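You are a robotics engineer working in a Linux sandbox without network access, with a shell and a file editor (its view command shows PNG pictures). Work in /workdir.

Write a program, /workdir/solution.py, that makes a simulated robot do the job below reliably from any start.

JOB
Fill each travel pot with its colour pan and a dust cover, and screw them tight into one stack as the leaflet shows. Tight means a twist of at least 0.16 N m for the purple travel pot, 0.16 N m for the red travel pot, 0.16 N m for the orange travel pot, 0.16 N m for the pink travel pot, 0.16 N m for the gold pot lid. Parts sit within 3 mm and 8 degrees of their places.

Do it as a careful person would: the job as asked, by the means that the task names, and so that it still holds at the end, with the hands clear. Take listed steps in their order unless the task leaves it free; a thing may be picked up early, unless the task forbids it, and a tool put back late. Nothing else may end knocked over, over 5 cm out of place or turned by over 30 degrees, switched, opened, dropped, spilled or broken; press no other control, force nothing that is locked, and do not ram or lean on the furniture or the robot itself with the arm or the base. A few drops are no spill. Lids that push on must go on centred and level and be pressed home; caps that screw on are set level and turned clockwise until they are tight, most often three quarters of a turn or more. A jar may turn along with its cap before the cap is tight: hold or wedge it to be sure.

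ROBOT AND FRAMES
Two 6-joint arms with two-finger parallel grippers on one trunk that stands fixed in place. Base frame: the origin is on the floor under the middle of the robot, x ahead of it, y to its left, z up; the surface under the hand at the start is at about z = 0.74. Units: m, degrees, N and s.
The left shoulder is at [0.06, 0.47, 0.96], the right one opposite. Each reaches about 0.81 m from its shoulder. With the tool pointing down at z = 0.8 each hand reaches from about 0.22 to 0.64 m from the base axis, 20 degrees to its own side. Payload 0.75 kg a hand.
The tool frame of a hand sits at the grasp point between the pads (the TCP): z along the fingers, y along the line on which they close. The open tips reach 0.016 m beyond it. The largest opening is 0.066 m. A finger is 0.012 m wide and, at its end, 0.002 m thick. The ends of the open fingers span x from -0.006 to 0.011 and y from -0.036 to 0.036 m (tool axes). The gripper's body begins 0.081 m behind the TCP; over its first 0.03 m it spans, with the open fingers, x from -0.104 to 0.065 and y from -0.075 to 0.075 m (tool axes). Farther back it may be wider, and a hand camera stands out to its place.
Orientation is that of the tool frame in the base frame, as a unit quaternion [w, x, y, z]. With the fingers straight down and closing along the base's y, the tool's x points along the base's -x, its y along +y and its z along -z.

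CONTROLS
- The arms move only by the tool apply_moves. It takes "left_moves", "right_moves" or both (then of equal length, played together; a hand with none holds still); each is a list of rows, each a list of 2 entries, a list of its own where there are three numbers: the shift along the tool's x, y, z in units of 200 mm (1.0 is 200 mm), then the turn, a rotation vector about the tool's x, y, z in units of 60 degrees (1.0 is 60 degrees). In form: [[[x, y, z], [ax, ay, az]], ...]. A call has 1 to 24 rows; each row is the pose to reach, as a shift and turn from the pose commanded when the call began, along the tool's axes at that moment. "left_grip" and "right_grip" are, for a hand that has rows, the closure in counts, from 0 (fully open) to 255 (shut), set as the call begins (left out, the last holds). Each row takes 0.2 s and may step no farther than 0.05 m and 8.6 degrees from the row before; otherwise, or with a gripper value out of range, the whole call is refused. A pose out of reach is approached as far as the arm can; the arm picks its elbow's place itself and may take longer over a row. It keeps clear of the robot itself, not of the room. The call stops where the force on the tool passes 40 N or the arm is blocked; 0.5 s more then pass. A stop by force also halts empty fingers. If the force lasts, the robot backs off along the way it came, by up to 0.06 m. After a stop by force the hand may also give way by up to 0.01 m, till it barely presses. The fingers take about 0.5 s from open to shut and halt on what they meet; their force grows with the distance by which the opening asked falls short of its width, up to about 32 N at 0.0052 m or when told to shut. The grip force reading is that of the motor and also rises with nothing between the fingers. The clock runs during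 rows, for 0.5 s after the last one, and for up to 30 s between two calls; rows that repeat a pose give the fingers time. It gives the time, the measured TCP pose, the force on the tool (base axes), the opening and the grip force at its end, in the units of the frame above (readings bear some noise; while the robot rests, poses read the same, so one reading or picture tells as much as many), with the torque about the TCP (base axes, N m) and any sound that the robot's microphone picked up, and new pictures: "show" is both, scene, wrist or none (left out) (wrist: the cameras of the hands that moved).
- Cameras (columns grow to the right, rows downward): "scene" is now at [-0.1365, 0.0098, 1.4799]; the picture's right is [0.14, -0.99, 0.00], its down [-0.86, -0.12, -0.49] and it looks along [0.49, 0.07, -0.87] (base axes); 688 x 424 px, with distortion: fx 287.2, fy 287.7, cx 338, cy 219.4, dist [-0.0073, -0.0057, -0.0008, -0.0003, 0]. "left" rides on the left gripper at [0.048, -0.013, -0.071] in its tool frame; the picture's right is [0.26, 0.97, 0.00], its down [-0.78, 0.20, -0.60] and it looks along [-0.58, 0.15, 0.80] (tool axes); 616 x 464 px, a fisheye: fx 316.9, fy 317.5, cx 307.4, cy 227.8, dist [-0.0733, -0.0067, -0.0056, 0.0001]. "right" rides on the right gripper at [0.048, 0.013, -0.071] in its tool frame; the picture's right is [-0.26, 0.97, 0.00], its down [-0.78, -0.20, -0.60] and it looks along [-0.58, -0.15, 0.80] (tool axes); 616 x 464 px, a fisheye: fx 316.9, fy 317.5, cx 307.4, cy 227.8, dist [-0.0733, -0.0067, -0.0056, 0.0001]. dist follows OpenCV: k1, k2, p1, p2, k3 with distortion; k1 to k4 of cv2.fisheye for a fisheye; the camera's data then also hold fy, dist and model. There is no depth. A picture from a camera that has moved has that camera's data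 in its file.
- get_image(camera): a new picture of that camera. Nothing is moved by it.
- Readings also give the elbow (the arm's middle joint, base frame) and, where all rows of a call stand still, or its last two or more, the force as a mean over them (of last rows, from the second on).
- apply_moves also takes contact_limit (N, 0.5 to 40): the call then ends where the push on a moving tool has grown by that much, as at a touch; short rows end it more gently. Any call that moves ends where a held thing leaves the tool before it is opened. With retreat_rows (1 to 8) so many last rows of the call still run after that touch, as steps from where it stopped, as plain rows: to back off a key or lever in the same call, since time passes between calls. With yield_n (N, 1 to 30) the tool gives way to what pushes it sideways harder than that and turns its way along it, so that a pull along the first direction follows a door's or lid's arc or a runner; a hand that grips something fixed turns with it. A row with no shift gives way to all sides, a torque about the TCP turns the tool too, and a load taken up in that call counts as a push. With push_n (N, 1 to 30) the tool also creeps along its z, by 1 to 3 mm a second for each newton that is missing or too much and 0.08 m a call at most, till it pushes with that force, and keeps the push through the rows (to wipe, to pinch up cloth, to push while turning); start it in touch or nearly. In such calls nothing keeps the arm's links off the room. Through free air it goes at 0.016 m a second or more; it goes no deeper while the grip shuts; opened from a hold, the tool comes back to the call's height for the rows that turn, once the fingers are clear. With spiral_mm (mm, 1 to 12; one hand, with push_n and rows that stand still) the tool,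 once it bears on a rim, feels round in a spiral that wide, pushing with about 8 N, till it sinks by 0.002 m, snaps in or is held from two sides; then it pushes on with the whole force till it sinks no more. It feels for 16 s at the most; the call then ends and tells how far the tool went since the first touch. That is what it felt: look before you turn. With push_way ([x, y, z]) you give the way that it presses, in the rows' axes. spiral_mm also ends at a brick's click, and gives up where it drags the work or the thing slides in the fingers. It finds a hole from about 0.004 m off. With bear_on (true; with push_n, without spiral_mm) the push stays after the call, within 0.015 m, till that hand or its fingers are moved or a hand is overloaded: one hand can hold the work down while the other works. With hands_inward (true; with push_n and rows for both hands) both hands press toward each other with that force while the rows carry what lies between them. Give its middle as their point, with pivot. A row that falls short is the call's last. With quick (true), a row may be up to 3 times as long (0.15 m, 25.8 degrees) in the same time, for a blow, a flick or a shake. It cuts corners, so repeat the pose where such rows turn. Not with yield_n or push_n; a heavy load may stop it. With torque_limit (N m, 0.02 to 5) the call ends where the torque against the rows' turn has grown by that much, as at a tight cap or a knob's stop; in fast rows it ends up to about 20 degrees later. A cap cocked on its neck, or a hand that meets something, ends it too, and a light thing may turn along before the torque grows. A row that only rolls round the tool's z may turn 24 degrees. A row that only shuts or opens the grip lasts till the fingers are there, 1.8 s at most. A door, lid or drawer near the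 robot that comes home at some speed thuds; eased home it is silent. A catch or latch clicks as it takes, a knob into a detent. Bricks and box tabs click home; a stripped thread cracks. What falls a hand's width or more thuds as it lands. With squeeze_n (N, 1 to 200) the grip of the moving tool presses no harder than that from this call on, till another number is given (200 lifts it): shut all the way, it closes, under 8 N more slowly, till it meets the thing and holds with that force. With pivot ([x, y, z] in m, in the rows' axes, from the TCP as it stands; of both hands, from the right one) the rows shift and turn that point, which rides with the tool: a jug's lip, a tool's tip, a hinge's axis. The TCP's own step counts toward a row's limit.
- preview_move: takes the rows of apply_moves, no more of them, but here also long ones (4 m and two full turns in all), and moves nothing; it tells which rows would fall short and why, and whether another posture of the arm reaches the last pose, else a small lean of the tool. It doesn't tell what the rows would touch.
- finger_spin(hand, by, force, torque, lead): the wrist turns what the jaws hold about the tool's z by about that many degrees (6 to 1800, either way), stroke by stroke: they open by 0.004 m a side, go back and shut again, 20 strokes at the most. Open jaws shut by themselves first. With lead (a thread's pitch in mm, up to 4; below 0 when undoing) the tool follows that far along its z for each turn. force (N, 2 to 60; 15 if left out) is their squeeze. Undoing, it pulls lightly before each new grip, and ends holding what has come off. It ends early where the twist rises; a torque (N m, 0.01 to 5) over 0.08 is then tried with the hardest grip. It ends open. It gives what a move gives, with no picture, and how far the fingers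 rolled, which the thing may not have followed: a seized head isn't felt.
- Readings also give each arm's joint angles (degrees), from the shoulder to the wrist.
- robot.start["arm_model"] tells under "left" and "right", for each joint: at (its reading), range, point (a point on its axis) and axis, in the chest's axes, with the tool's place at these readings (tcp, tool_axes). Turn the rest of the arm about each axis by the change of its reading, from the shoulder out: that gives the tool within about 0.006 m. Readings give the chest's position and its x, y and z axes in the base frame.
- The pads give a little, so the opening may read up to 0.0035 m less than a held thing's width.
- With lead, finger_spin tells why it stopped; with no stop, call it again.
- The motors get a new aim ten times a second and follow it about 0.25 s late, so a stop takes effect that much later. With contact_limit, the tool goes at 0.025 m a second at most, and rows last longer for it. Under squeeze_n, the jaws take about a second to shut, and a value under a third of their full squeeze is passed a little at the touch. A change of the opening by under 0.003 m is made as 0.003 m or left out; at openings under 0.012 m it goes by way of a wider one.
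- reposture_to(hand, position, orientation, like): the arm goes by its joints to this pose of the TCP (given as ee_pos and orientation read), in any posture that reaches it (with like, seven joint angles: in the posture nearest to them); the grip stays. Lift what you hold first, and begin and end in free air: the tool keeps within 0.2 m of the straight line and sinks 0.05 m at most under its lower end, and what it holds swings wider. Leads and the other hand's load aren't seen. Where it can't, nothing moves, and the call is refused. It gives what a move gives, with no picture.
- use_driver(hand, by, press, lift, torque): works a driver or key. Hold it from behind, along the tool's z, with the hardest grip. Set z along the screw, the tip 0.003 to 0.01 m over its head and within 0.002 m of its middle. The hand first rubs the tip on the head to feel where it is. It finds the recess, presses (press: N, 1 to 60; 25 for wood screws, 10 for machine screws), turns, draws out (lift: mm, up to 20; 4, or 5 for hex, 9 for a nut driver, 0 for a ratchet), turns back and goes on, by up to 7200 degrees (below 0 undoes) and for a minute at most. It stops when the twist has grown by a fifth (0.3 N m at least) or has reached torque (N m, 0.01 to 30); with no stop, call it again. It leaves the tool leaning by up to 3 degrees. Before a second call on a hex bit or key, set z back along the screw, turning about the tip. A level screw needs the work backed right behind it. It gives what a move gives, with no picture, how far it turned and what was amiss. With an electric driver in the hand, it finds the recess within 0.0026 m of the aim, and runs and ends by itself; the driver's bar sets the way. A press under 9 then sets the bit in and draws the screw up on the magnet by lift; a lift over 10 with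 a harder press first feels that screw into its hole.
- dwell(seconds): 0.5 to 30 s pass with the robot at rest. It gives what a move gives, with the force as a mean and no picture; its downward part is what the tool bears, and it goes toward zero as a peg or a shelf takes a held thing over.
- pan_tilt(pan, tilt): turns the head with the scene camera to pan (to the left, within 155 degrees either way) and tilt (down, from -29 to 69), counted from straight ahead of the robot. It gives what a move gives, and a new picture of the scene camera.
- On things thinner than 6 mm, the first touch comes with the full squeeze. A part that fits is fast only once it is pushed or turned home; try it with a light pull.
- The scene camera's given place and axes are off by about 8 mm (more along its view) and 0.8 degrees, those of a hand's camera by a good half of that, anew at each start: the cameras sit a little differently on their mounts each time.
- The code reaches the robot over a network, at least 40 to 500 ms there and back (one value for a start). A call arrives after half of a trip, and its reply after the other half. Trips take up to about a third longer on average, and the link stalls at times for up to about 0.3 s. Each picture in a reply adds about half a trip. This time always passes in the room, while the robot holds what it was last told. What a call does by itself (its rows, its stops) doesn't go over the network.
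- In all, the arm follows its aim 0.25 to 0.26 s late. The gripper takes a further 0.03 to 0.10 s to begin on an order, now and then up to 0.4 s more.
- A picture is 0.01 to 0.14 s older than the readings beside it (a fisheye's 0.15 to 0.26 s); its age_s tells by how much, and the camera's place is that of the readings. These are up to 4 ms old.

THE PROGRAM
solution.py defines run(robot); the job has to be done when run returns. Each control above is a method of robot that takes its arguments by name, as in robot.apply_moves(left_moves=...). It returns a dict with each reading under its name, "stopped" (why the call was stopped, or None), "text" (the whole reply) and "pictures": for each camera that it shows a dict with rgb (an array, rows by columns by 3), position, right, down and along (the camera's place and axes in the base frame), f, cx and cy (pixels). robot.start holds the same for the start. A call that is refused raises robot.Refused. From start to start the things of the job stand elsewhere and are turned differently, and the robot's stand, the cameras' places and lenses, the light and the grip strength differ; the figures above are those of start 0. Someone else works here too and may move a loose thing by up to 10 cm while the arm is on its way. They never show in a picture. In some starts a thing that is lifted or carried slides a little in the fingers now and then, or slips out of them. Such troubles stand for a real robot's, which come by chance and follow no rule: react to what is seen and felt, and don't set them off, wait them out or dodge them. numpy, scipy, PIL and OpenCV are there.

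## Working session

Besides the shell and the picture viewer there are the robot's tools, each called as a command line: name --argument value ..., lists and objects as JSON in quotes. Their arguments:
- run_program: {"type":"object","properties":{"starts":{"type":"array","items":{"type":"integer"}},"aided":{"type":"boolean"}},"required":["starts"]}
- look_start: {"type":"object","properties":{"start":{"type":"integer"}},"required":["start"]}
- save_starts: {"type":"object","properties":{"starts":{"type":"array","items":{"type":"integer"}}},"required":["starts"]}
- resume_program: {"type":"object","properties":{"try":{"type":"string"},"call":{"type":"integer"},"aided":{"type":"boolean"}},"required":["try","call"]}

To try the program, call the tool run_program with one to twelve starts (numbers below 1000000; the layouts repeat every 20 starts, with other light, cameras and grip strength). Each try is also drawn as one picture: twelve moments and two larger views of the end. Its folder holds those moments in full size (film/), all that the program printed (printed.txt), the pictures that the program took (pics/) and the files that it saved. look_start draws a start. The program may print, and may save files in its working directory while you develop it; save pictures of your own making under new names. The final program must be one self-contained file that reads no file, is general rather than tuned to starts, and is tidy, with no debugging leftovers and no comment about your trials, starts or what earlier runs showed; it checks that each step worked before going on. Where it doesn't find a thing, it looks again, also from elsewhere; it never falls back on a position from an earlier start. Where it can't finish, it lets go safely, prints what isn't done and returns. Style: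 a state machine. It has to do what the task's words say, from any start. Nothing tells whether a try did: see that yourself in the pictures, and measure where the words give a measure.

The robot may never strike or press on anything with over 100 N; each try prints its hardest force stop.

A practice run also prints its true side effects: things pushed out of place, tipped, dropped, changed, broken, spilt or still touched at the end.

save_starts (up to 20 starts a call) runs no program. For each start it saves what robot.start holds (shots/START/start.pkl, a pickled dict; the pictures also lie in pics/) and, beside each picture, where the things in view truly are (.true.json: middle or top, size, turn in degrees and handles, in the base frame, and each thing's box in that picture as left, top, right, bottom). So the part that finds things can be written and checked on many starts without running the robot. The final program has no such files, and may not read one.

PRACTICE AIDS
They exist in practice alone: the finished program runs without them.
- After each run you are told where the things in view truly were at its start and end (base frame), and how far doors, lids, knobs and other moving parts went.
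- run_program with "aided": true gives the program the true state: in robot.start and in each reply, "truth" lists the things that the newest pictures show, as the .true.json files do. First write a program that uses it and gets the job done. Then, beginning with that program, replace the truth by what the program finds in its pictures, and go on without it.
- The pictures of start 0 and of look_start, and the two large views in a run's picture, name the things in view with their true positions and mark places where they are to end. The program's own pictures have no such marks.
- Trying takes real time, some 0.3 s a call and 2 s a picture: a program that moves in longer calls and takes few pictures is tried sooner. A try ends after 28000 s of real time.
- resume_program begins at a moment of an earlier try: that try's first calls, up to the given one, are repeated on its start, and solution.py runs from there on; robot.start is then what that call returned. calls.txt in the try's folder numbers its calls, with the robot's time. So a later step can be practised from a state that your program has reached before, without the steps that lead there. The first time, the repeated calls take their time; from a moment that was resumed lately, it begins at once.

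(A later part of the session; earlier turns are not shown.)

```bash
cd /workdir && cat src/d_job.py; cat dev/hook.py
```

```text
BASE = "black pot"
STEPS = [name for colour in ("purple", "red", "orange", "pink") for name in (colour + " pot", colour + " pan", "cover")] + ["lid"]
PITCH, THREAD = 25.5 * MM, 4.0 * MM
SEATS = {PAN: 9.7 * MM, COVER: 21.0 * MM}
STROKE = 150.0
# Stances of the left hand; the right one takes their mirror images.
PARK = np.array([0.25, 0.4, 1.02, 0, 0])
LOOKOUTS = np.array([[0.33, 0.22, 0.95, 43, 0], [0.45, 0.24, 0.95, 30, 0], [0.57, 0.2, 0.94, 25, 15], [0.47, 0.02, 0.93, -20, 22],
                     [0.34, 0.03, 0.91, 100, 0]])
MORE_LOOKOUTS = np.array([[0.42, 0.33, 0.93, 140, 0], [0.4, 0.1, 0.91, -70, 0], [0.28, 0.1, 0.91, 30, 0], [0.5, 0.35, 0.94, -30, 0]])


def mirrored(hand, stance):
    return stance * [1, hand.side, 1, hand.side, 1]


def pots_on(steps):
    """How many pots are screwed on after so many steps; the lid counts as one."""
    return (steps + 2) // 3


class Job:
    """The state machine. Each state does one step, checks it and returns the next state."""

    def __init__(self, robot):
        self.robot = robot
        self.hands = [Hand(robot, "left"), Hand(robot, "right")]
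        self.parked = dict.fromkeys(self.hands, False)
        self.bench = self.site = self.builder = self.holder = self.stack = self.top = None
        self.done, self.troubles = 0, []

    def run(self):
        state = self.survey
        while state:
            try:
                state = state()
            except (Trouble, self.robot.Refused) as trouble:
                self.troubles.append((self.done, str(trouble)))
                state = self.recover

    # Moves

    def park(self, hand):
        if not self.parked[hand]:
            if self.bench and hand.stance()[4] < 60:
                hand.go(*self.bench.route(hand, mirrored(hand, PARK), self.bench.parts), speed=0.25)
            else:
                hand.swing_to(mirrored(hand, PARK))
            self.parked[hand] = True

    def travel(self, hand, goal, **options):
        self.park(self.hands[hand is self.hands[0]])
        self.parked[hand] = False
        way = self.bench.route(hand, goal, self.bench.others(hand.load and hand.load.part)) if self.bench else [goal]
        hand.go(*way, speed=0.15 if hand.load else 0.25, **options)

    def close(self, hand, width):
        hand.grip(0)
        if not -0.004 < hand.width - width < 0.002:
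            raise Trouble("no proper hold")

    def let_go(self, hand, width=OPEN):
        hand.grip(width)
        hand.load = None

    def pick(self, hand, part, stance):
        shape = part.shape
        self.travel(hand, stance + HOVER * RISE, width=OPEN, picture=True)
        foot = self.find_part(View(hand), shape, part.place).place
        part.place = np.r_[foot[:2], TABLE]
        stance = gripping(hand, shape, foot, *stance[3:])
        hand.go(stance, width=shape.opening)
        hand.settle(stance, 0.0008, 0.001, 3)
        self.close(hand, shape.width)
        hand.load = Load(hand, part, foot)
        hand.load.foot[1] = 0
        hand.go(stance + 0.025 * RISE)

    def put(self, hand, spot, swing):
        load = hand.load
        self.travel(hand, hand.bringing(load.foot, spot, swing, load.tilt()) + 0.025 * RISE, picture=True)
        self.find_load(View(hand))
        stance = hand.bringing(load.foot, spot, swing, load.tilt())
        hand.go(stance)
        if hand.stance()[2] > stance[2] + 0.001:
            hand.go(stance - 0.0005 * RISE, free=False)
        self.let_go(hand, load.part.shape.opening)
        load.part.place = spot
        hand.go(stance + HOVER * RISE)

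    def carry(self, part, plan):
        if not plan:
            raise Trouble("no way to move the " + part.name)
        hand, stance, spot, swing = plan
        self.pick(hand, part, stance)
        self.put(hand, spot, swing)

    def stage(self, part, later):
        """Brings a part to where the builder can take it from straight above, or else nearer to there."""
        bench, builder = self.bench, self.builder
        spots, costs = bench.free_spots(part, self.site)
        beyond = ~builder.reaches(gripping(builder, part.shape, spots, 0, 0) + (HOVER + 0.02) * RISE)
        costs += beyond * (3 + 10 * apart(spots, builder.shoulder)) + 100 * (apart(spots, part.place) < 0.02)
        others = bench.others(part) + later

        def further(spot):
            cost = bench.grasp(builder, part.shape, spot, 0, others)[0]
            return cost if cost < 3 else 5 + bench.best_grasp([builder], part.shape, spot, others)

        self.carry(part, bench.plan_move(self.hands, part, spots, costs, further))

    def look_at_stack(self, swings):
        """Takes the builder to where it sees the top of the stack beside what it holds."""
        hand = self.builder
        tip = hand.load.foot[2] if hand.load else 0.022
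        stances = hand.bringing(np.array([0.03, 0, tip + 0.022]), self.stack.place + self.stack.height * UP, swings, 0)
        room = self.bench.room(hand, stances, OPEN, self.bench.others(self.stack, hand.load and hand.load.part))
        costs = abs(swings - hand.stance()[3]) / 90 + 100 * ~hand.reaches(stances) + 100 * np.maximum(0.015 - room, 0)
        self.travel(hand, stances[costs.argmin()], picture=True, **({} if hand.load else {"width": OPEN}))
        return View(hand), swings[costs.argmin()]

    def come_over_mouth(self, swings):
        """Brings the load just over the stack's mouth. Gives that stance."""
        hand, load = self.builder, self.builder.load
        view, swing = self.look_at_stack(swings)
        fit = self.find_load(view)
        if abs(load.tilt()) > 3 or abs(load.foot[0]) > 0.003:
            raise Trouble("the %s has slid in the fingers" % load.part.name)
        view.hide(fit.shape, fit.place, fit.axis)
        self.find_top(view, pots_on(self.done))
        stance = hand.bringing(load.foot, self.top + (POT.height + 0.003) * UP, swing, load.tilt())
        hand.go(stance + 0.012 * RISE, stance, speed=0.1)
        hand.settle(stance, 0.0006, 0.0015)
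        return stance

    # Looks

    def find_part(self, view, shape, place):
        fit = view.locate(shape, place, 0.008, 0.0012)
        if not fit or fit.support < 0.55:
            raise Trouble("a part is not where it was")
        return fit

    def find_load(self, view):
        """Measures how the load lies in the fingers."""
        hand, best = view.hand, None
        load, (position, turn) = hand.load, hand.pose()
        for pitch in (0, 7, -7, 14, -14, 22, -22):
            axis = turn @ rot([0, pitch * DEG, 0]) @ load.axis
            span = 0.008 if best else 0.003
            foot = view.search(load.part.shape, position + turn @ load.foot, lattice(span, turn[:, 0], span, turn[:, 2]), axis)
            fit = view.fit(load.part.shape, foot, axis, (0.0015,) * 3, 0.03)
            if fit and (not best or fit.support > best.support):
                best = fit
            if best and best.support > 0.8:
                break
        if not best or best.support < 0.55:
            raise Trouble("the %s is not seen in the hand" % load.part.name)
        load.foot, load.axis = turn.T @ (best.place - position), turn.T @ best.axis
        return best

    def find_top(self, view, pots):
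        """Finds the top pot of the stack, or its lid, and checks its height."""
        foot = self.stack.place + pots * PITCH * UP
        fit = view.locate(LID if pots == pots_on(len(STEPS)) else SHOULDER, foot, 0.012, 0.003)
        if not fit or fit.support < 0.65 or abs(fit.place[2] - foot[2]) > 0.003:
            raise Trouble("the top of the stack is not as it should be")
        self.top, self.stack.place = fit.place, np.r_[fit.place[:2], TABLE]
        return fit

    def find_filling(self, view, shape):
        """Whether the part of this step lies flat in the top pot."""
        view.keep_within(self.top + circle(0.0185, POT.height, 40))
        seat = self.top + SEATS[shape] * UP
        fit = view.locate(shape, seat, 0.002, 0.003)
        if fit and fit.support > 0.6 and abs(fit.place[2] - seat[2]) < 0.002 and view.name_of(shape, fit.place) == STEPS[self.done]:
            return fit

    def tour(self, lookouts):
        views = []
        for hand in self.hands:
            for stance in mirrored(hand, lookouts):
                stance[2] = max(stance[2], TABLE + self.stack.height + 0.05 if self.stack else 0)
                self.travel(hand, hand.drawn_in(stance), width=OPEN, picture=True)
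                views.append(View(hand))
        return views

    def take_stock(self, groups):
        """The parts still needed, by the best groups of sightings, and the names of those not seen."""
        parts, wanted = [], STEPS[self.done:] + [BASE] * (not self.stack)
        for members in sorted(groups, key=lambda members: -sum(fit.support for fit in members)):
            place = np.r_[np.median([fit.place[:2] for fit in members], axis=0), TABLE]
            if members[0].name in wanted and all(apart(place, part.place) > 0.03 for part in parts):
                wanted.remove(members[0].name)
                parts.append(Part(members[0].name, members[0].shape, place))
        return parts, wanted

    # States

    def survey(self):
        """Finds all parts, and from them how the arms and cameras truly stand."""
        views = [] if self.troubles else [View(hand) for hand in self.hands]
        for hand in self.hands:
            self.park(hand)
        for lookouts in (LOOKOUTS, MORE_LOOKOUTS):
            views += self.tour(lookouts)
            for hand in self.hands:
                fit_mount(hand, [view for view in views if view.hand is hand])
            rough = [fit for view in views for fit in view.detect((POT, BALM, PAN), 0.012)]
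            calibrate(self.hands, group(rough, 0.15), (100, 50, 25, 12, 6, 3, 3))
            for _ in range(2):
                calibrate(self.hands, group([fit for view in views for fit in view.detect(height_spread=0.003)], 0.008), (6, 3, 3, 3))
            parts, missing = self.take_stock(group([fit for view in views for fit in view.detect()], 0.008))
            if not missing:
                self.bench = Bench(views, parts)
                return self.choose_site
        raise Trouble("not found: " + ", ".join(missing))

    def search(self):
        """Finds the parts that are left anew."""
        fits = []
        for lookouts in (LOOKOUTS, MORE_LOOKOUTS):
            fits += [fit for view in self.tour(lookouts) for fit in self.bench.sightings(view, self.stack)]
            parts, missing = self.take_stock(group(fits, 0.008))
            if not missing:
                break
        self.bench.parts = parts + [self.stack] * bool(self.stack)
        if not self.bench.named(STEPS[self.done] if self.stack else BASE):
            raise Trouble("not found: " + ", ".join(missing))
        return self.fetch if self.stack else self.choose_site

    def choose_site(self):
        """Chooses where the stack is built, which hand builds it and which one holds it."""
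        bench, base = self.bench, self.bench.named(BASE)[0]
        spots, options = np.vstack([bench.spots, base.place]), []
        crowd = sum(0.3 * np.clip((0.125 - apart(spots, part.place)) / 0.05, 0, 1)
                    + (apart(spots, part.place) < (0.068 if part.name == STEPS[0] else 0.095)) for part in bench.others(base))
        for builder, holder in (self.hands, self.hands[::-1]):
            far = sum(not builder.reaches(gripping(builder, part.shape, part.place, 0, 0) + HOVER * RISE) for part in bench.parts)
            out, across = apart(spots, builder.shoulder), apart(spots, holder.shoulder)
            costs = crowd + 0.8 * far + 0.5 * (apart(spots, base.place) > 0) + 4 * out + 2 * abs(across - 0.6)
            options += [(costs[k], spots[k], builder, holder) for k in np.flatnonzero((out < 0.55) & (across > 0.49) & (across < 0.74))]
        for _, spot, builder, holder in sorted(options, key=lambda option: option[0]):
            sweep = gripping(builder, POT, spot + PITCH * UP, np.arange(-180.0, 180, 20), 0)
            if bench.room(builder, sweep, OPEN, []).min() > 0.02 and bench.hold_height(holder, spot, []) < TABLE + 0.09:
                self.site, self.builder, self.holder = spot, builder, holder
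                return self.clear_site
        raise Trouble("no place to build the stack")

    def clear_site(self):
        """Moves off the parts that the growing stack would bar, and brings the balm pot to the site."""
        bench, base = self.bench, self.bench.named(BASE)[0]
        for part in bench.others(base):
            turn = max(step for step, name in enumerate(STEPS) if name == part.name)
            later = [Part(BASE, POT, self.site, POT.height + PITCH * pots_on(turn))]
            if apart(part.place, self.site) < 0.064 or (
                    apart(part.place, self.site) < 0.2 and bench.best_grasp(self.hands, part.shape, part.place, bench.others(part, base) + later) > 3.5):
                self.stage(part, later)
                return self.clear_site
        if apart(base.place, self.site) < 0.01:
            self.stack = base
            return self.fetch
        plan = bench.plan_move(self.hands, base, self.site[None], np.zeros(1))
        if plan:
            self.carry(base, plan)
        else:
            self.stage(base, [])
        return self.clear_site

    def fetch(self):
        """The builder takes the next part from straight above; one that is too far for that is brought nearer first."""
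        if self.done == len(STEPS):
            return self.finish
        parts = self.bench.named(STEPS[self.done])
        if not parts:
            return self.search
        options = [(*self.bench.grasp(self.builder, part.shape, part.place, 0, self.bench.others(part)), part) for part in parts]
        cost, stance, part = min(options, key=lambda option: option[0] + 5 * apart(option[2].place, self.site))
        if cost > 3.5:
            self.stage(min(parts, key=lambda part: apart(part.place, self.builder.shoulder)), [])
            return self.fetch
        self.pick(self.builder, part, stance)
        return self.fill if part.shape in SEATS else self.set_on

    def fill(self):
        """Lowers a pan or a cover into the top pot."""
        hand, part = self.builder, self.builder.load.part
        above = self.come_over_mouth(np.arange(-STROKE, STROKE + 1, 15))
        depth = part.shape.tips - 0.0015 if part.shape is PAN else POT.height - SEATS[COVER] - 0.003
        hand.go(above - (0.003 + depth) * RISE)
        self.let_go(hand, part.shape.width + 0.008)
        self.bench.parts.remove(part)
        hand.go(above + 0.015 * RISE)
        return self.inspect

    def set_on(self):
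        """Sets a pot or the lid on the neck and starts its thread, pressing so that the stack does not turn along."""
        hand = self.builder
        above = self.come_over_mouth(np.array([STROKE]))
        hand.go(above - (0.003 + POT.height - PITCH - THREAD) * RISE, free=False)
        hand.press(0.007)
        height = hand.stance()[2]
        hand.roll(2 * STROKE)
        hand.press(0)
        if hand.stance()[2] > height - 0.0007:
            raise Trouble("the thread has not caught")
        self.bench.parts.remove(hand.load.part)
        return self.hold

    def hold(self):
        """The other hand takes hold of the pot below the joint; a low stack is lifted for that."""
        hand, holder = self.builder, self.holder
        position, turn = hand.pose()
        foot = position + turn @ hand.load.foot
        seam = self.top[2] + PITCH
        height = self.bench.hold_height(holder, foot, self.bench.others(self.stack), seam - 0.016)
        if height == np.inf:
            raise Trouble("no room to hold the stack")
        self.parked[holder] = False
        holder.swing_to(holder.backed_off(holding(holder, foot, height), 0.085, 0.05))
        if height + 0.016 - seam > 0.002:
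            hand.go(hand.stance() + (height + 0.016 - seam) * RISE, free=False)
            position, turn = hand.pose()
            foot = position + turn @ hand.load.foot
        stance = holding(holder, foot, foot[2] - 0.018)
        holder.go(holder.backed_off(stance, 0.045), stance, width=OPEN)
        holder.settle(stance, 0.0012, 0.0025, 3)
        self.close(holder, POT.width)
        return self.tighten

    def tighten(self):
        """Turns stroke by stroke until the wrist, which gives a degree for each 0.12 N m, stays far enough behind."""
        hand, strained = self.builder, 0
        for _ in range(4):
            hand.grip(OPEN)
            hand.roll(hand.stance()[3] - STROKE)
            self.close(hand, hand.load.part.shape.width)
            lag = 0
            while hand.stance()[3] > -STROKE:
                step = 20 if lag < 1.3 else 5
                lag = hand.roll(step)
                strained += step * (lag > 2.3)
                if lag > 3.3 or strained > 40:
                    hand.roll(-lag)
                    return self.set_down
            hand.roll(-max(lag, 0.5))
        raise Trouble("the joint does not get tight")

    def set_down(self):
        hand, holder = self.builder, self.holder
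        self.withdraw(holder)
        stance = hand.bringing(hand.load.foot, self.top + PITCH * UP, hand.stance()[3], hand.load.tilt())
        if hand.stance()[2] > stance[2] + 0.003:
            hand.go(stance, free=False)
        self.let_go(hand)
        hand.go(hand.stance() + 0.035 * RISE)
        return self.inspect

    def withdraw(self, holder):
        stance = holder.stance()
        holder.grip(OPEN)
        holder.go(holder.backed_off(stance, 0.045), holder.backed_off(stance, 0.085, 0.05))

    def inspect(self):
        """Looks whether the part of this step is in its place."""
        name, pots = STEPS[self.done], pots_on(self.done + 1)
        self.stack.height = pots * PITCH + (LID if name == "lid" else POT).height
        view, _ = self.look_at_stack(np.arange(-STROKE, STROKE + 1, 15))
        self.find_top(view, pots)
        if self.done % 3 and not self.find_filling(view, PAN if self.done % 3 == 1 else COVER):
            raise Trouble("the %s is not seated" % name)
        self.done += 1
        return self.fetch

    def recover(self):
        print(self.troubles)
        return None

    def finish(self):
        for hand in self.hands:
            self.park(hand)


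def run(robot):
    Job(robot).run()


# ---- development hooks
import pickle as _pk, time as _t, traceback as _tb, functools as _ft
np.set_printoptions(precision=2,suppress=True,linewidth=220)
_T0=_t.time(); _LOG=[]; _J=[None]; _OUT=open('trace.txt','w'); _ST=['']
def _p(*a): print(*a,file=_OUT,flush=True)
def _short(n):
    if 'dust' in n: return 'cover'
    if 'gold' in n: return 'lid'
    if 'travel' in n or 'balm' in n or 'colour pan' in n: return n.split()[0]+' '+n.split()[-1]
_vi=View.__init__
def _view(self,hand):
    _vi(self,hand)
    if _LOG and _LOG[-1]['reply'] is hand.reply and _LOG[-1]['hand']==hand.name: return
    pic=dict(hand.reply['pictures'][hand.name]); j=_J[0]
    pic['rgb']=cv2.imencode('.png',pic['rgb'])[1]
    L=hand.load
    _LOG.append(dict(reply=hand.reply,hand=hand.name,q=hand.q.copy(),width=hand.width,pic=pic,truth=hand.reply.get('truth'),tag=_ST[0] if hand.reply is not hand.robot.start else 'start',error=hand.error.copy(),
        load=L and (L.part.name,L.foot.copy(),L.axis.copy()),done=j and j.done,stack=j and j.stack and j.stack.place.copy(),parts=j and j.bench and [(p.name,p.place.copy()) for p in j.bench.parts]))
    s=''
    if j and j.stack is not None and hand.reply.get('truth'):
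        T=[t for t in hand.reply['truth'] if _short(t['name']) and apart(np.array(t['centre']),j.stack.place)<0.03]
        s=' | '.join(f"{_short(t['name'])} {np.round(np.array(t['centre'])*1000).astype(int)} t{t['tilt']} y{t['yaw']:.0f}" for t in sorted(T,key=lambda t:t['centre'][2])[-3:])
    _p(f'   view {len(_LOG)-1} {hand.name}',s)
View.__init__=_view
_hr=Hand.read; _N=[0]
def _read(self,reply):
    _hr(self,reply)
    if hasattr(self,'aim'):
        _N[0]+=1
        ex=[l for l in reply['text'].split('\n') if l and not l.startswith(('left_','right_','clock','chest','head','taken','left joints','right joints'))]
        _p(f"  #{_N[0]} {reply['clock']} {self.name[0]} st {self.stance()*[1000,1000,1000,1,1]} w {self.width*1000:.1f} F {reply[self.name+'_wrist_force']} M {reply[self.name+'_moment']}",ex or '',reply['stopped'] or '')
Hand.read=_read
_hg=Hand.go
def _go(self,*st,**k):
    _hg(self,*st,**k); _p('     miss',(self.stance()-st[-1])*[1000,1000,1000,1,1],'lag',(self.aim-self.q-self.band(self.q)[0])/DEG)
Hand.go=_go
def _wrap(name):
    f=getattr(Job,name)
    @_ft.wraps(f)
    def g(self,*a,**k):
        _J[0]=self; old=_ST[0]; _ST[0]=name
        d=' '.join(getattr(x,'name','') for x in a if hasattr(x,'name') and x.name)
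        if name not in _QUIET: _p(name.upper(),self.done,d,'real %.0f'%(_t.time()-_T0))
        if name=='find_load': L=a[0].hand.load; was=L.foot.copy(),L.axis.copy()
        if name=='find_top': was=self.stack.place+a[1]*PITCH*UP
        if name=='find_part': was=a[2].copy()
        try: r=f(self,*a,**k)
        finally: _ST[0]=old
        if isinstance(r,Fit):
            h=r.view.hand; p,R=h.pose()
            if name=='find_load': _p('   held: support %.2f'%r.support,'foot',1000*h.load.foot,'d',1000*(h.load.foot-was[0]),'axis',h.load.axis[:2]/DEG,'was',was[1][:2]/DEG)
            elif name=='find_filling': _p('   filling: support %.2f'%r.support,1000*(r.place-self.top))
            else: _p('   %s: support %.2f'%(name,r.support),1000*r.place,'moved',1000*(r.place-was))
        if name=='choose_site': _p('site',self.site,self.builder.name)
        return r
    setattr(Job,name,g)
_QUIET=('find_load','find_top','find_part','find_filling')
for _n in [n for n in vars(Job) if n[0]!='_' and n not in 'run park travel close let_go carry look_at_stack come_over_mouth tour take_stock withdraw'.split()]: _wrap(_n)
_hroll=Hand.roll
def _roll(self,a,*b,**k):
    r=_hroll(self,a,*b,**k); _p('     roll %.0f lag %.2f'%(a,r)); return r
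Hand.roll=_roll
_ti=Trouble.__init__
def _tr(self,*a): _ti(self,*a); _tb.extract_stack()[-2][2] not in('solve','joints') and _p('TROUBLE',*a)
Trouble.__init__=_tr
_run=run
def run(robot):
    t=_t.time()
    try: _run(robot)
    except BaseException as e:
        _p(_tb.format_exc()); print('ERR',repr(e),_tb.extract_tb(e.__traceback__)[-1][1:3])
    print('done',_J[0].done,'calls',_N[0],'views',len(_LOG),'real %.0f'%(_t.time()-t))
    for v in _LOG: del v['reply']
    _pk.dump(dict(log=_LOG,start={k:v for k,v in robot.start.items() if k!='pictures'}),open('log.pkl','wb'))
```

run_program --starts '[1,2,6,8]' --aided true

```text
start 1: the program ran to its end; ended at 230 s after 106 calls; force stops 0; side effects: none; picture: runs/020_start1/film.png
truly, at the start (base frame, m): black balm pot middle [0.333, -0.113, 0.756], turned 122.0 degrees; purple colour pan middle [0.607, 0.036, 0.745], turned -15.0 degrees; dust cover middle [0.66, -0.095, 0.745], turned 35.0 degrees; red colour pan middle [0.345, 0.083, 0.745], turned -162.0 degrees; dust cover middle [0.568, -0.051, 0.745], turned -90.0 degrees; orange colour pan middle [0.552, -0.131, 0.745], turned -5.0 degrees; dust cover middle [0.376, -0.342, 0.745], turned -83.0 degrees; pink colour pan middle [0.454, -0.28, 0.745], turned 142.0 degrees; dust cover middle [0.344, -0.257, 0.745], turned 16.0 degrees; purple travel pot middle [0.475, -0.154, 0.756], turned -106.0 degrees; red travel pot middle [0.359, 0.001, 0.756], turned 175.0 degrees; orange travel pot middle [0.63, -0.19, 0.756], turned -85.0 degrees; pink travel pot middle [0.447, 0.068, 0.756], turned 173.0 degrees; gold pot lid middle [0.449, -0.073, 0.746], turned -124.0 degrees; micellar water bottle middle [0.378, -0.47, 0.791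], turned -90.0 degrees; white bottle cap middle [0.448, -0.47, 0.749], turned -90.0 degrees
truly, at the end (base frame, m): black balm pot middle [0.334, -0.115, 0.756], turned 112.0 degrees; purple colour pan middle [0.333, -0.114, 0.781], turned -5.0 degrees; dust cover middle [0.66, -0.095, 0.745], turned 35.0 degrees; red colour pan middle [0.345, 0.083, 0.745], turned -162.0 degrees; dust cover middle [0.568, -0.051, 0.745], turned -90.0 degrees; orange colour pan middle [0.552, -0.131, 0.745], turned -5.0 degrees; dust cover middle [0.376, -0.342, 0.745], turned -83.0 degrees; pink colour pan middle [0.454, -0.28, 0.745], turned 142.0 degrees; dust cover middle [0.334, -0.115, 0.791], turned 31.0 degrees; purple travel pot middle [0.334, -0.115, 0.781], turned -131.0 degrees; red travel pot middle [0.359, 0.001, 0.756], turned 175.0 degrees; orange travel pot middle [0.63, -0.19, 0.756], turned -85.0 degrees; pink travel pot middle [0.447, 0.068, 0.756], turned 173.0 degrees; gold pot lid middle [0.449, -0.073, 0.746], turned -124.0 degrees; pink lip cream middle [0.513, 0.505, 0.773], turned -98.0 degrees; micellar water bottle middle [0.378, -0.47, 0.791], turned -90.0 degrees
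[(2, 'the cover is not seated')]
done 2 calls 106 views 23 real 297

start 2: the program ran to its end; ended at 303 s after 124 calls; force stops 0; side effects: none; picture: runs/020_start2/film.png
truly, at the start (base frame, m): black balm pot middle [0.527, -0.206, 0.756], turned 162.0 degrees; purple colour pan middle [0.48, 0.055, 0.745], turned 74.0 degrees; dust cover middle [0.416, 0.056, 0.745], turned 34.0 degrees; red colour pan middle [0.304, 0.079, 0.745], turned 124.0 degrees; dust cover middle [0.571, -0.033, 0.745], turned -93.0 degrees; orange colour pan middle [0.363, -0.187, 0.745], turned 141.0 degrees; dust cover middle [0.364, -0.264, 0.745], turned -1.0 degrees; pink colour pan middle [0.48, -0.081, 0.745], turned 73.0 degrees; dust cover middle [0.486, -0.012, 0.745], turned 145.0 degrees; purple travel pot middle [0.346, -0.089, 0.756], turned -2.0 degrees; red travel pot middle [0.471, 0.219, 0.756], turned -118.0 degrees; orange travel pot middle [0.569, 0.17, 0.756], turned -58.0 degrees; pink travel pot middle [0.371, 0.207, 0.756], turned 70.0 degrees; gold pot lid middle [0.462, 0.132, 0.746], turned -130.0 degrees; micellar water bottle middle [0.328, -0.32, 0.791], turned -90.0 degrees; white bottle cap middle [0.398, -0.32, 0.749], turned -90.0 degrees
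truly, at the end (base frame, m): black balm pot middle [0.316, 0.218, 0.756], turned -155.0 degrees; dust cover middle [0.316, 0.219, 0.791], turned 38.0 degrees; red colour pan middle [0.304, 0.079, 0.745], turned 124.0 degrees; dust cover middle [0.571, -0.033, 0.745], turned -93.0 degrees; orange colour pan middle [0.363, -0.187, 0.745], turned 141.0 degrees; dust cover middle [0.364, -0.264, 0.745], turned -1.0 degrees; pink colour pan middle [0.48, -0.081, 0.745], turned 73.0 degrees; dust cover middle [0.486, -0.012, 0.745], turned 145.0 degrees; purple travel pot middle [0.316, 0.218, 0.781], turned -18.0 degrees; red travel pot middle [0.471, 0.219, 0.756], turned -118.0 degrees; orange travel pot middle [0.569, 0.17, 0.756], turned -58.0 degrees; pink travel pot middle [0.371, 0.207, 0.756], turned 70.0 degrees; gold pot lid middle [0.462, 0.132, 0.746], turned -130.0 degrees; micellar water bottle middle [0.328, -0.32, 0.791], turned -90.0 degrees; white bottle cap middle [0.398, -0.32, 0.749], turned -90.0 degrees; bamboo caddy middle [0.428, -0.475, 0.756], turned -90.0 degrees
[(2, 'the cover is not seated')]
done 2 calls 124 views 27 real 379

start 6: the program ran to its end; ended at 111 s after 41 calls; force stops 0; side effects: stack purple is still touched; picture: runs/020_start6/film.png
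truly, at the start (base frame, m): black balm pot middle [0.349, 0.034, 0.756], turned 28.0 degrees; purple colour pan middle [0.422, -0.055, 0.745], turned 53.0 degrees; dust cover middle [0.412, -0.146, 0.745], turned -176.0 degrees; red colour pan middle [0.356, -0.055, 0.745], turned 4.0 degrees; dust cover middle [0.277, 0.115, 0.745], turned -16.0 degrees; orange colour pan middle [0.592, 0.071, 0.745], turned -89.0 degrees; dust cover middle [0.473, 0.087, 0.745], turned -162.0 degrees; pink colour pan middle [0.482, -0.168, 0.745], turned -116.0 degrees; dust cover middle [0.325, -0.136, 0.745], turned 107.0 degrees; purple travel pot middle [0.399, 0.143, 0.756], turned 86.0 degrees; red travel pot middle [0.497, 0.169, 0.756], turned -33.0 degrees; orange travel pot middle [0.31, 0.196, 0.756], turned -34.0 degrees; pink travel pot middle [0.298, 0.29, 0.756], turned -95.0 degrees; gold pot lid middle [0.517, -0.013, 0.746], turned -142.0 degrees; toss basket middle [0.508, 0.535, 0.768], turned -90.0 degrees; micellar water bottle middle [0.328, -0.32, 0.791], turned -90.0 degrees
truly, at the end (base frame, m): black balm pot middle [0.354, 0.054, 0.756], turned -111.0 degrees; purple colour pan middle [0.422, -0.055, 0.745], turned 53.0 degrees; dust cover middle [0.412, -0.146, 0.745], turned -176.0 degrees; red colour pan middle [0.356, -0.055, 0.745], turned 4.0 degrees; dust cover middle [0.277, 0.115, 0.745], turned -16.0 degrees; dust cover middle [0.473, 0.087, 0.745], turned -162.0 degrees; pink colour pan middle [0.482, -0.168, 0.745], turned -116.0 degrees; dust cover middle [0.325, -0.136, 0.745], turned 107.0 degrees; purple travel pot middle [0.354, 0.053, 0.784], turned -74.0 degrees; red travel pot middle [0.497, 0.169, 0.756], turned -33.0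 degrees; orange travel pot middle [0.31, 0.196, 0.756], turned -34.0 degrees; pink travel pot middle [0.298, 0.29, 0.756], turned -95.0 degrees; gold pot lid middle [0.517, -0.013, 0.746], turned -142.0 degrees; micellar water bottle middle [0.328, -0.32, 0.791], turned -90.0 degrees; white bottle cap middle [0.398, -0.32, 0.749], turned -90.0 degrees; bamboo caddy middle [0.428, -0.475, 0.756], turned -90.0 degrees
[(0, 'it found no way there; nothing moved')]
done 0 calls 40 views 16 real 134

start 8: the program ran to its end; ended at 137 s after 54 calls; force stops 0; side effects: stack purple is still touched; picture: runs/020_start8/film.png
truly, at the start (base frame, m): black balm pot middle [0.41, -0.053, 0.756], turned 32.0 degrees; purple colour pan middle [0.423, -0.148, 0.745], turned 53.0 degrees; dust cover middle [0.547, -0.154, 0.745], turned 95.0 degrees; red colour pan middle [0.289, -0.237, 0.745], turned 3.0 degrees; dust cover middle [0.451, -0.262, 0.745], turned -98.0 degrees; orange colour pan middle [0.307, -0.036, 0.745], turned -106.0 degrees; dust cover middle [0.379, -0.283, 0.745], turned 93.0 degrees; pink colour pan middle [0.486, -0.073, 0.745], turned 67.0 degrees; dust cover middle [0.411, 0.044, 0.745], turned 12.0 degrees; purple travel pot middle [0.285, -0.123, 0.756], turned 97.0 degrees; red travel pot middle [0.576, 0.11, 0.756], turned 10.0 degrees; orange travel pot middle [0.453, 0.149, 0.756], turned -143.0 degrees; pink travel pot middle [0.573, -0.042, 0.756], turned -89.0 degrees; gold pot lid middle [0.3, 0.084, 0.746], turned 117.0 degrees; micellar water bottle middle [0.328, -0.37, 0.791], turned -90.0 degrees; cotton pad jar middle [0.478, -0.365, 0.773], turned -90.0 degrees
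truly, at the end (base frame, m): black balm pot middle [0.291, -0.221, 0.831], turned 27.0 degrees; purple colour pan middle [0.423, -0.148, 0.745], turned 53.0 degrees; dust cover middle [0.547, -0.154, 0.745], turned 95.0 degrees; red colour pan middle [0.39, -0.209, 0.745], turned -4.0 degrees; dust cover middle [0.451, -0.262, 0.745], turned -98.0 degrees; orange colour pan middle [0.307, -0.036, 0.745], turned -106.0 degrees; dust cover middle [0.379, -0.283, 0.745], turned 93.0 degrees; pink colour pan middle [0.486, -0.073, 0.745], turned 67.0 degrees; dust cover middle [0.411, 0.044, 0.745], turned 12.0 degrees; purple travel pot middle [0.291, -0.221, 0.858], turned -62.0 degrees; red travel pot middle [0.576, 0.11, 0.756], turned 10.0 degrees; orange travel pot middle [0.453, 0.149, 0.756], turned -143.0 degrees; pink travel pot middle [0.573, -0.042, 0.756], turned -89.0 degrees; gold pot lid middle [0.3, 0.084, 0.746], turned 117.0 degrees; micellar water bottle middle [0.328, -0.37, 0.791], turned -90.0 degrees; white bottle cap middle [0.398, -0.37, 0.749], turned -90.0 degrees
[(0, 'out of reach')]
done 0 calls 54 views 18 real 174
```

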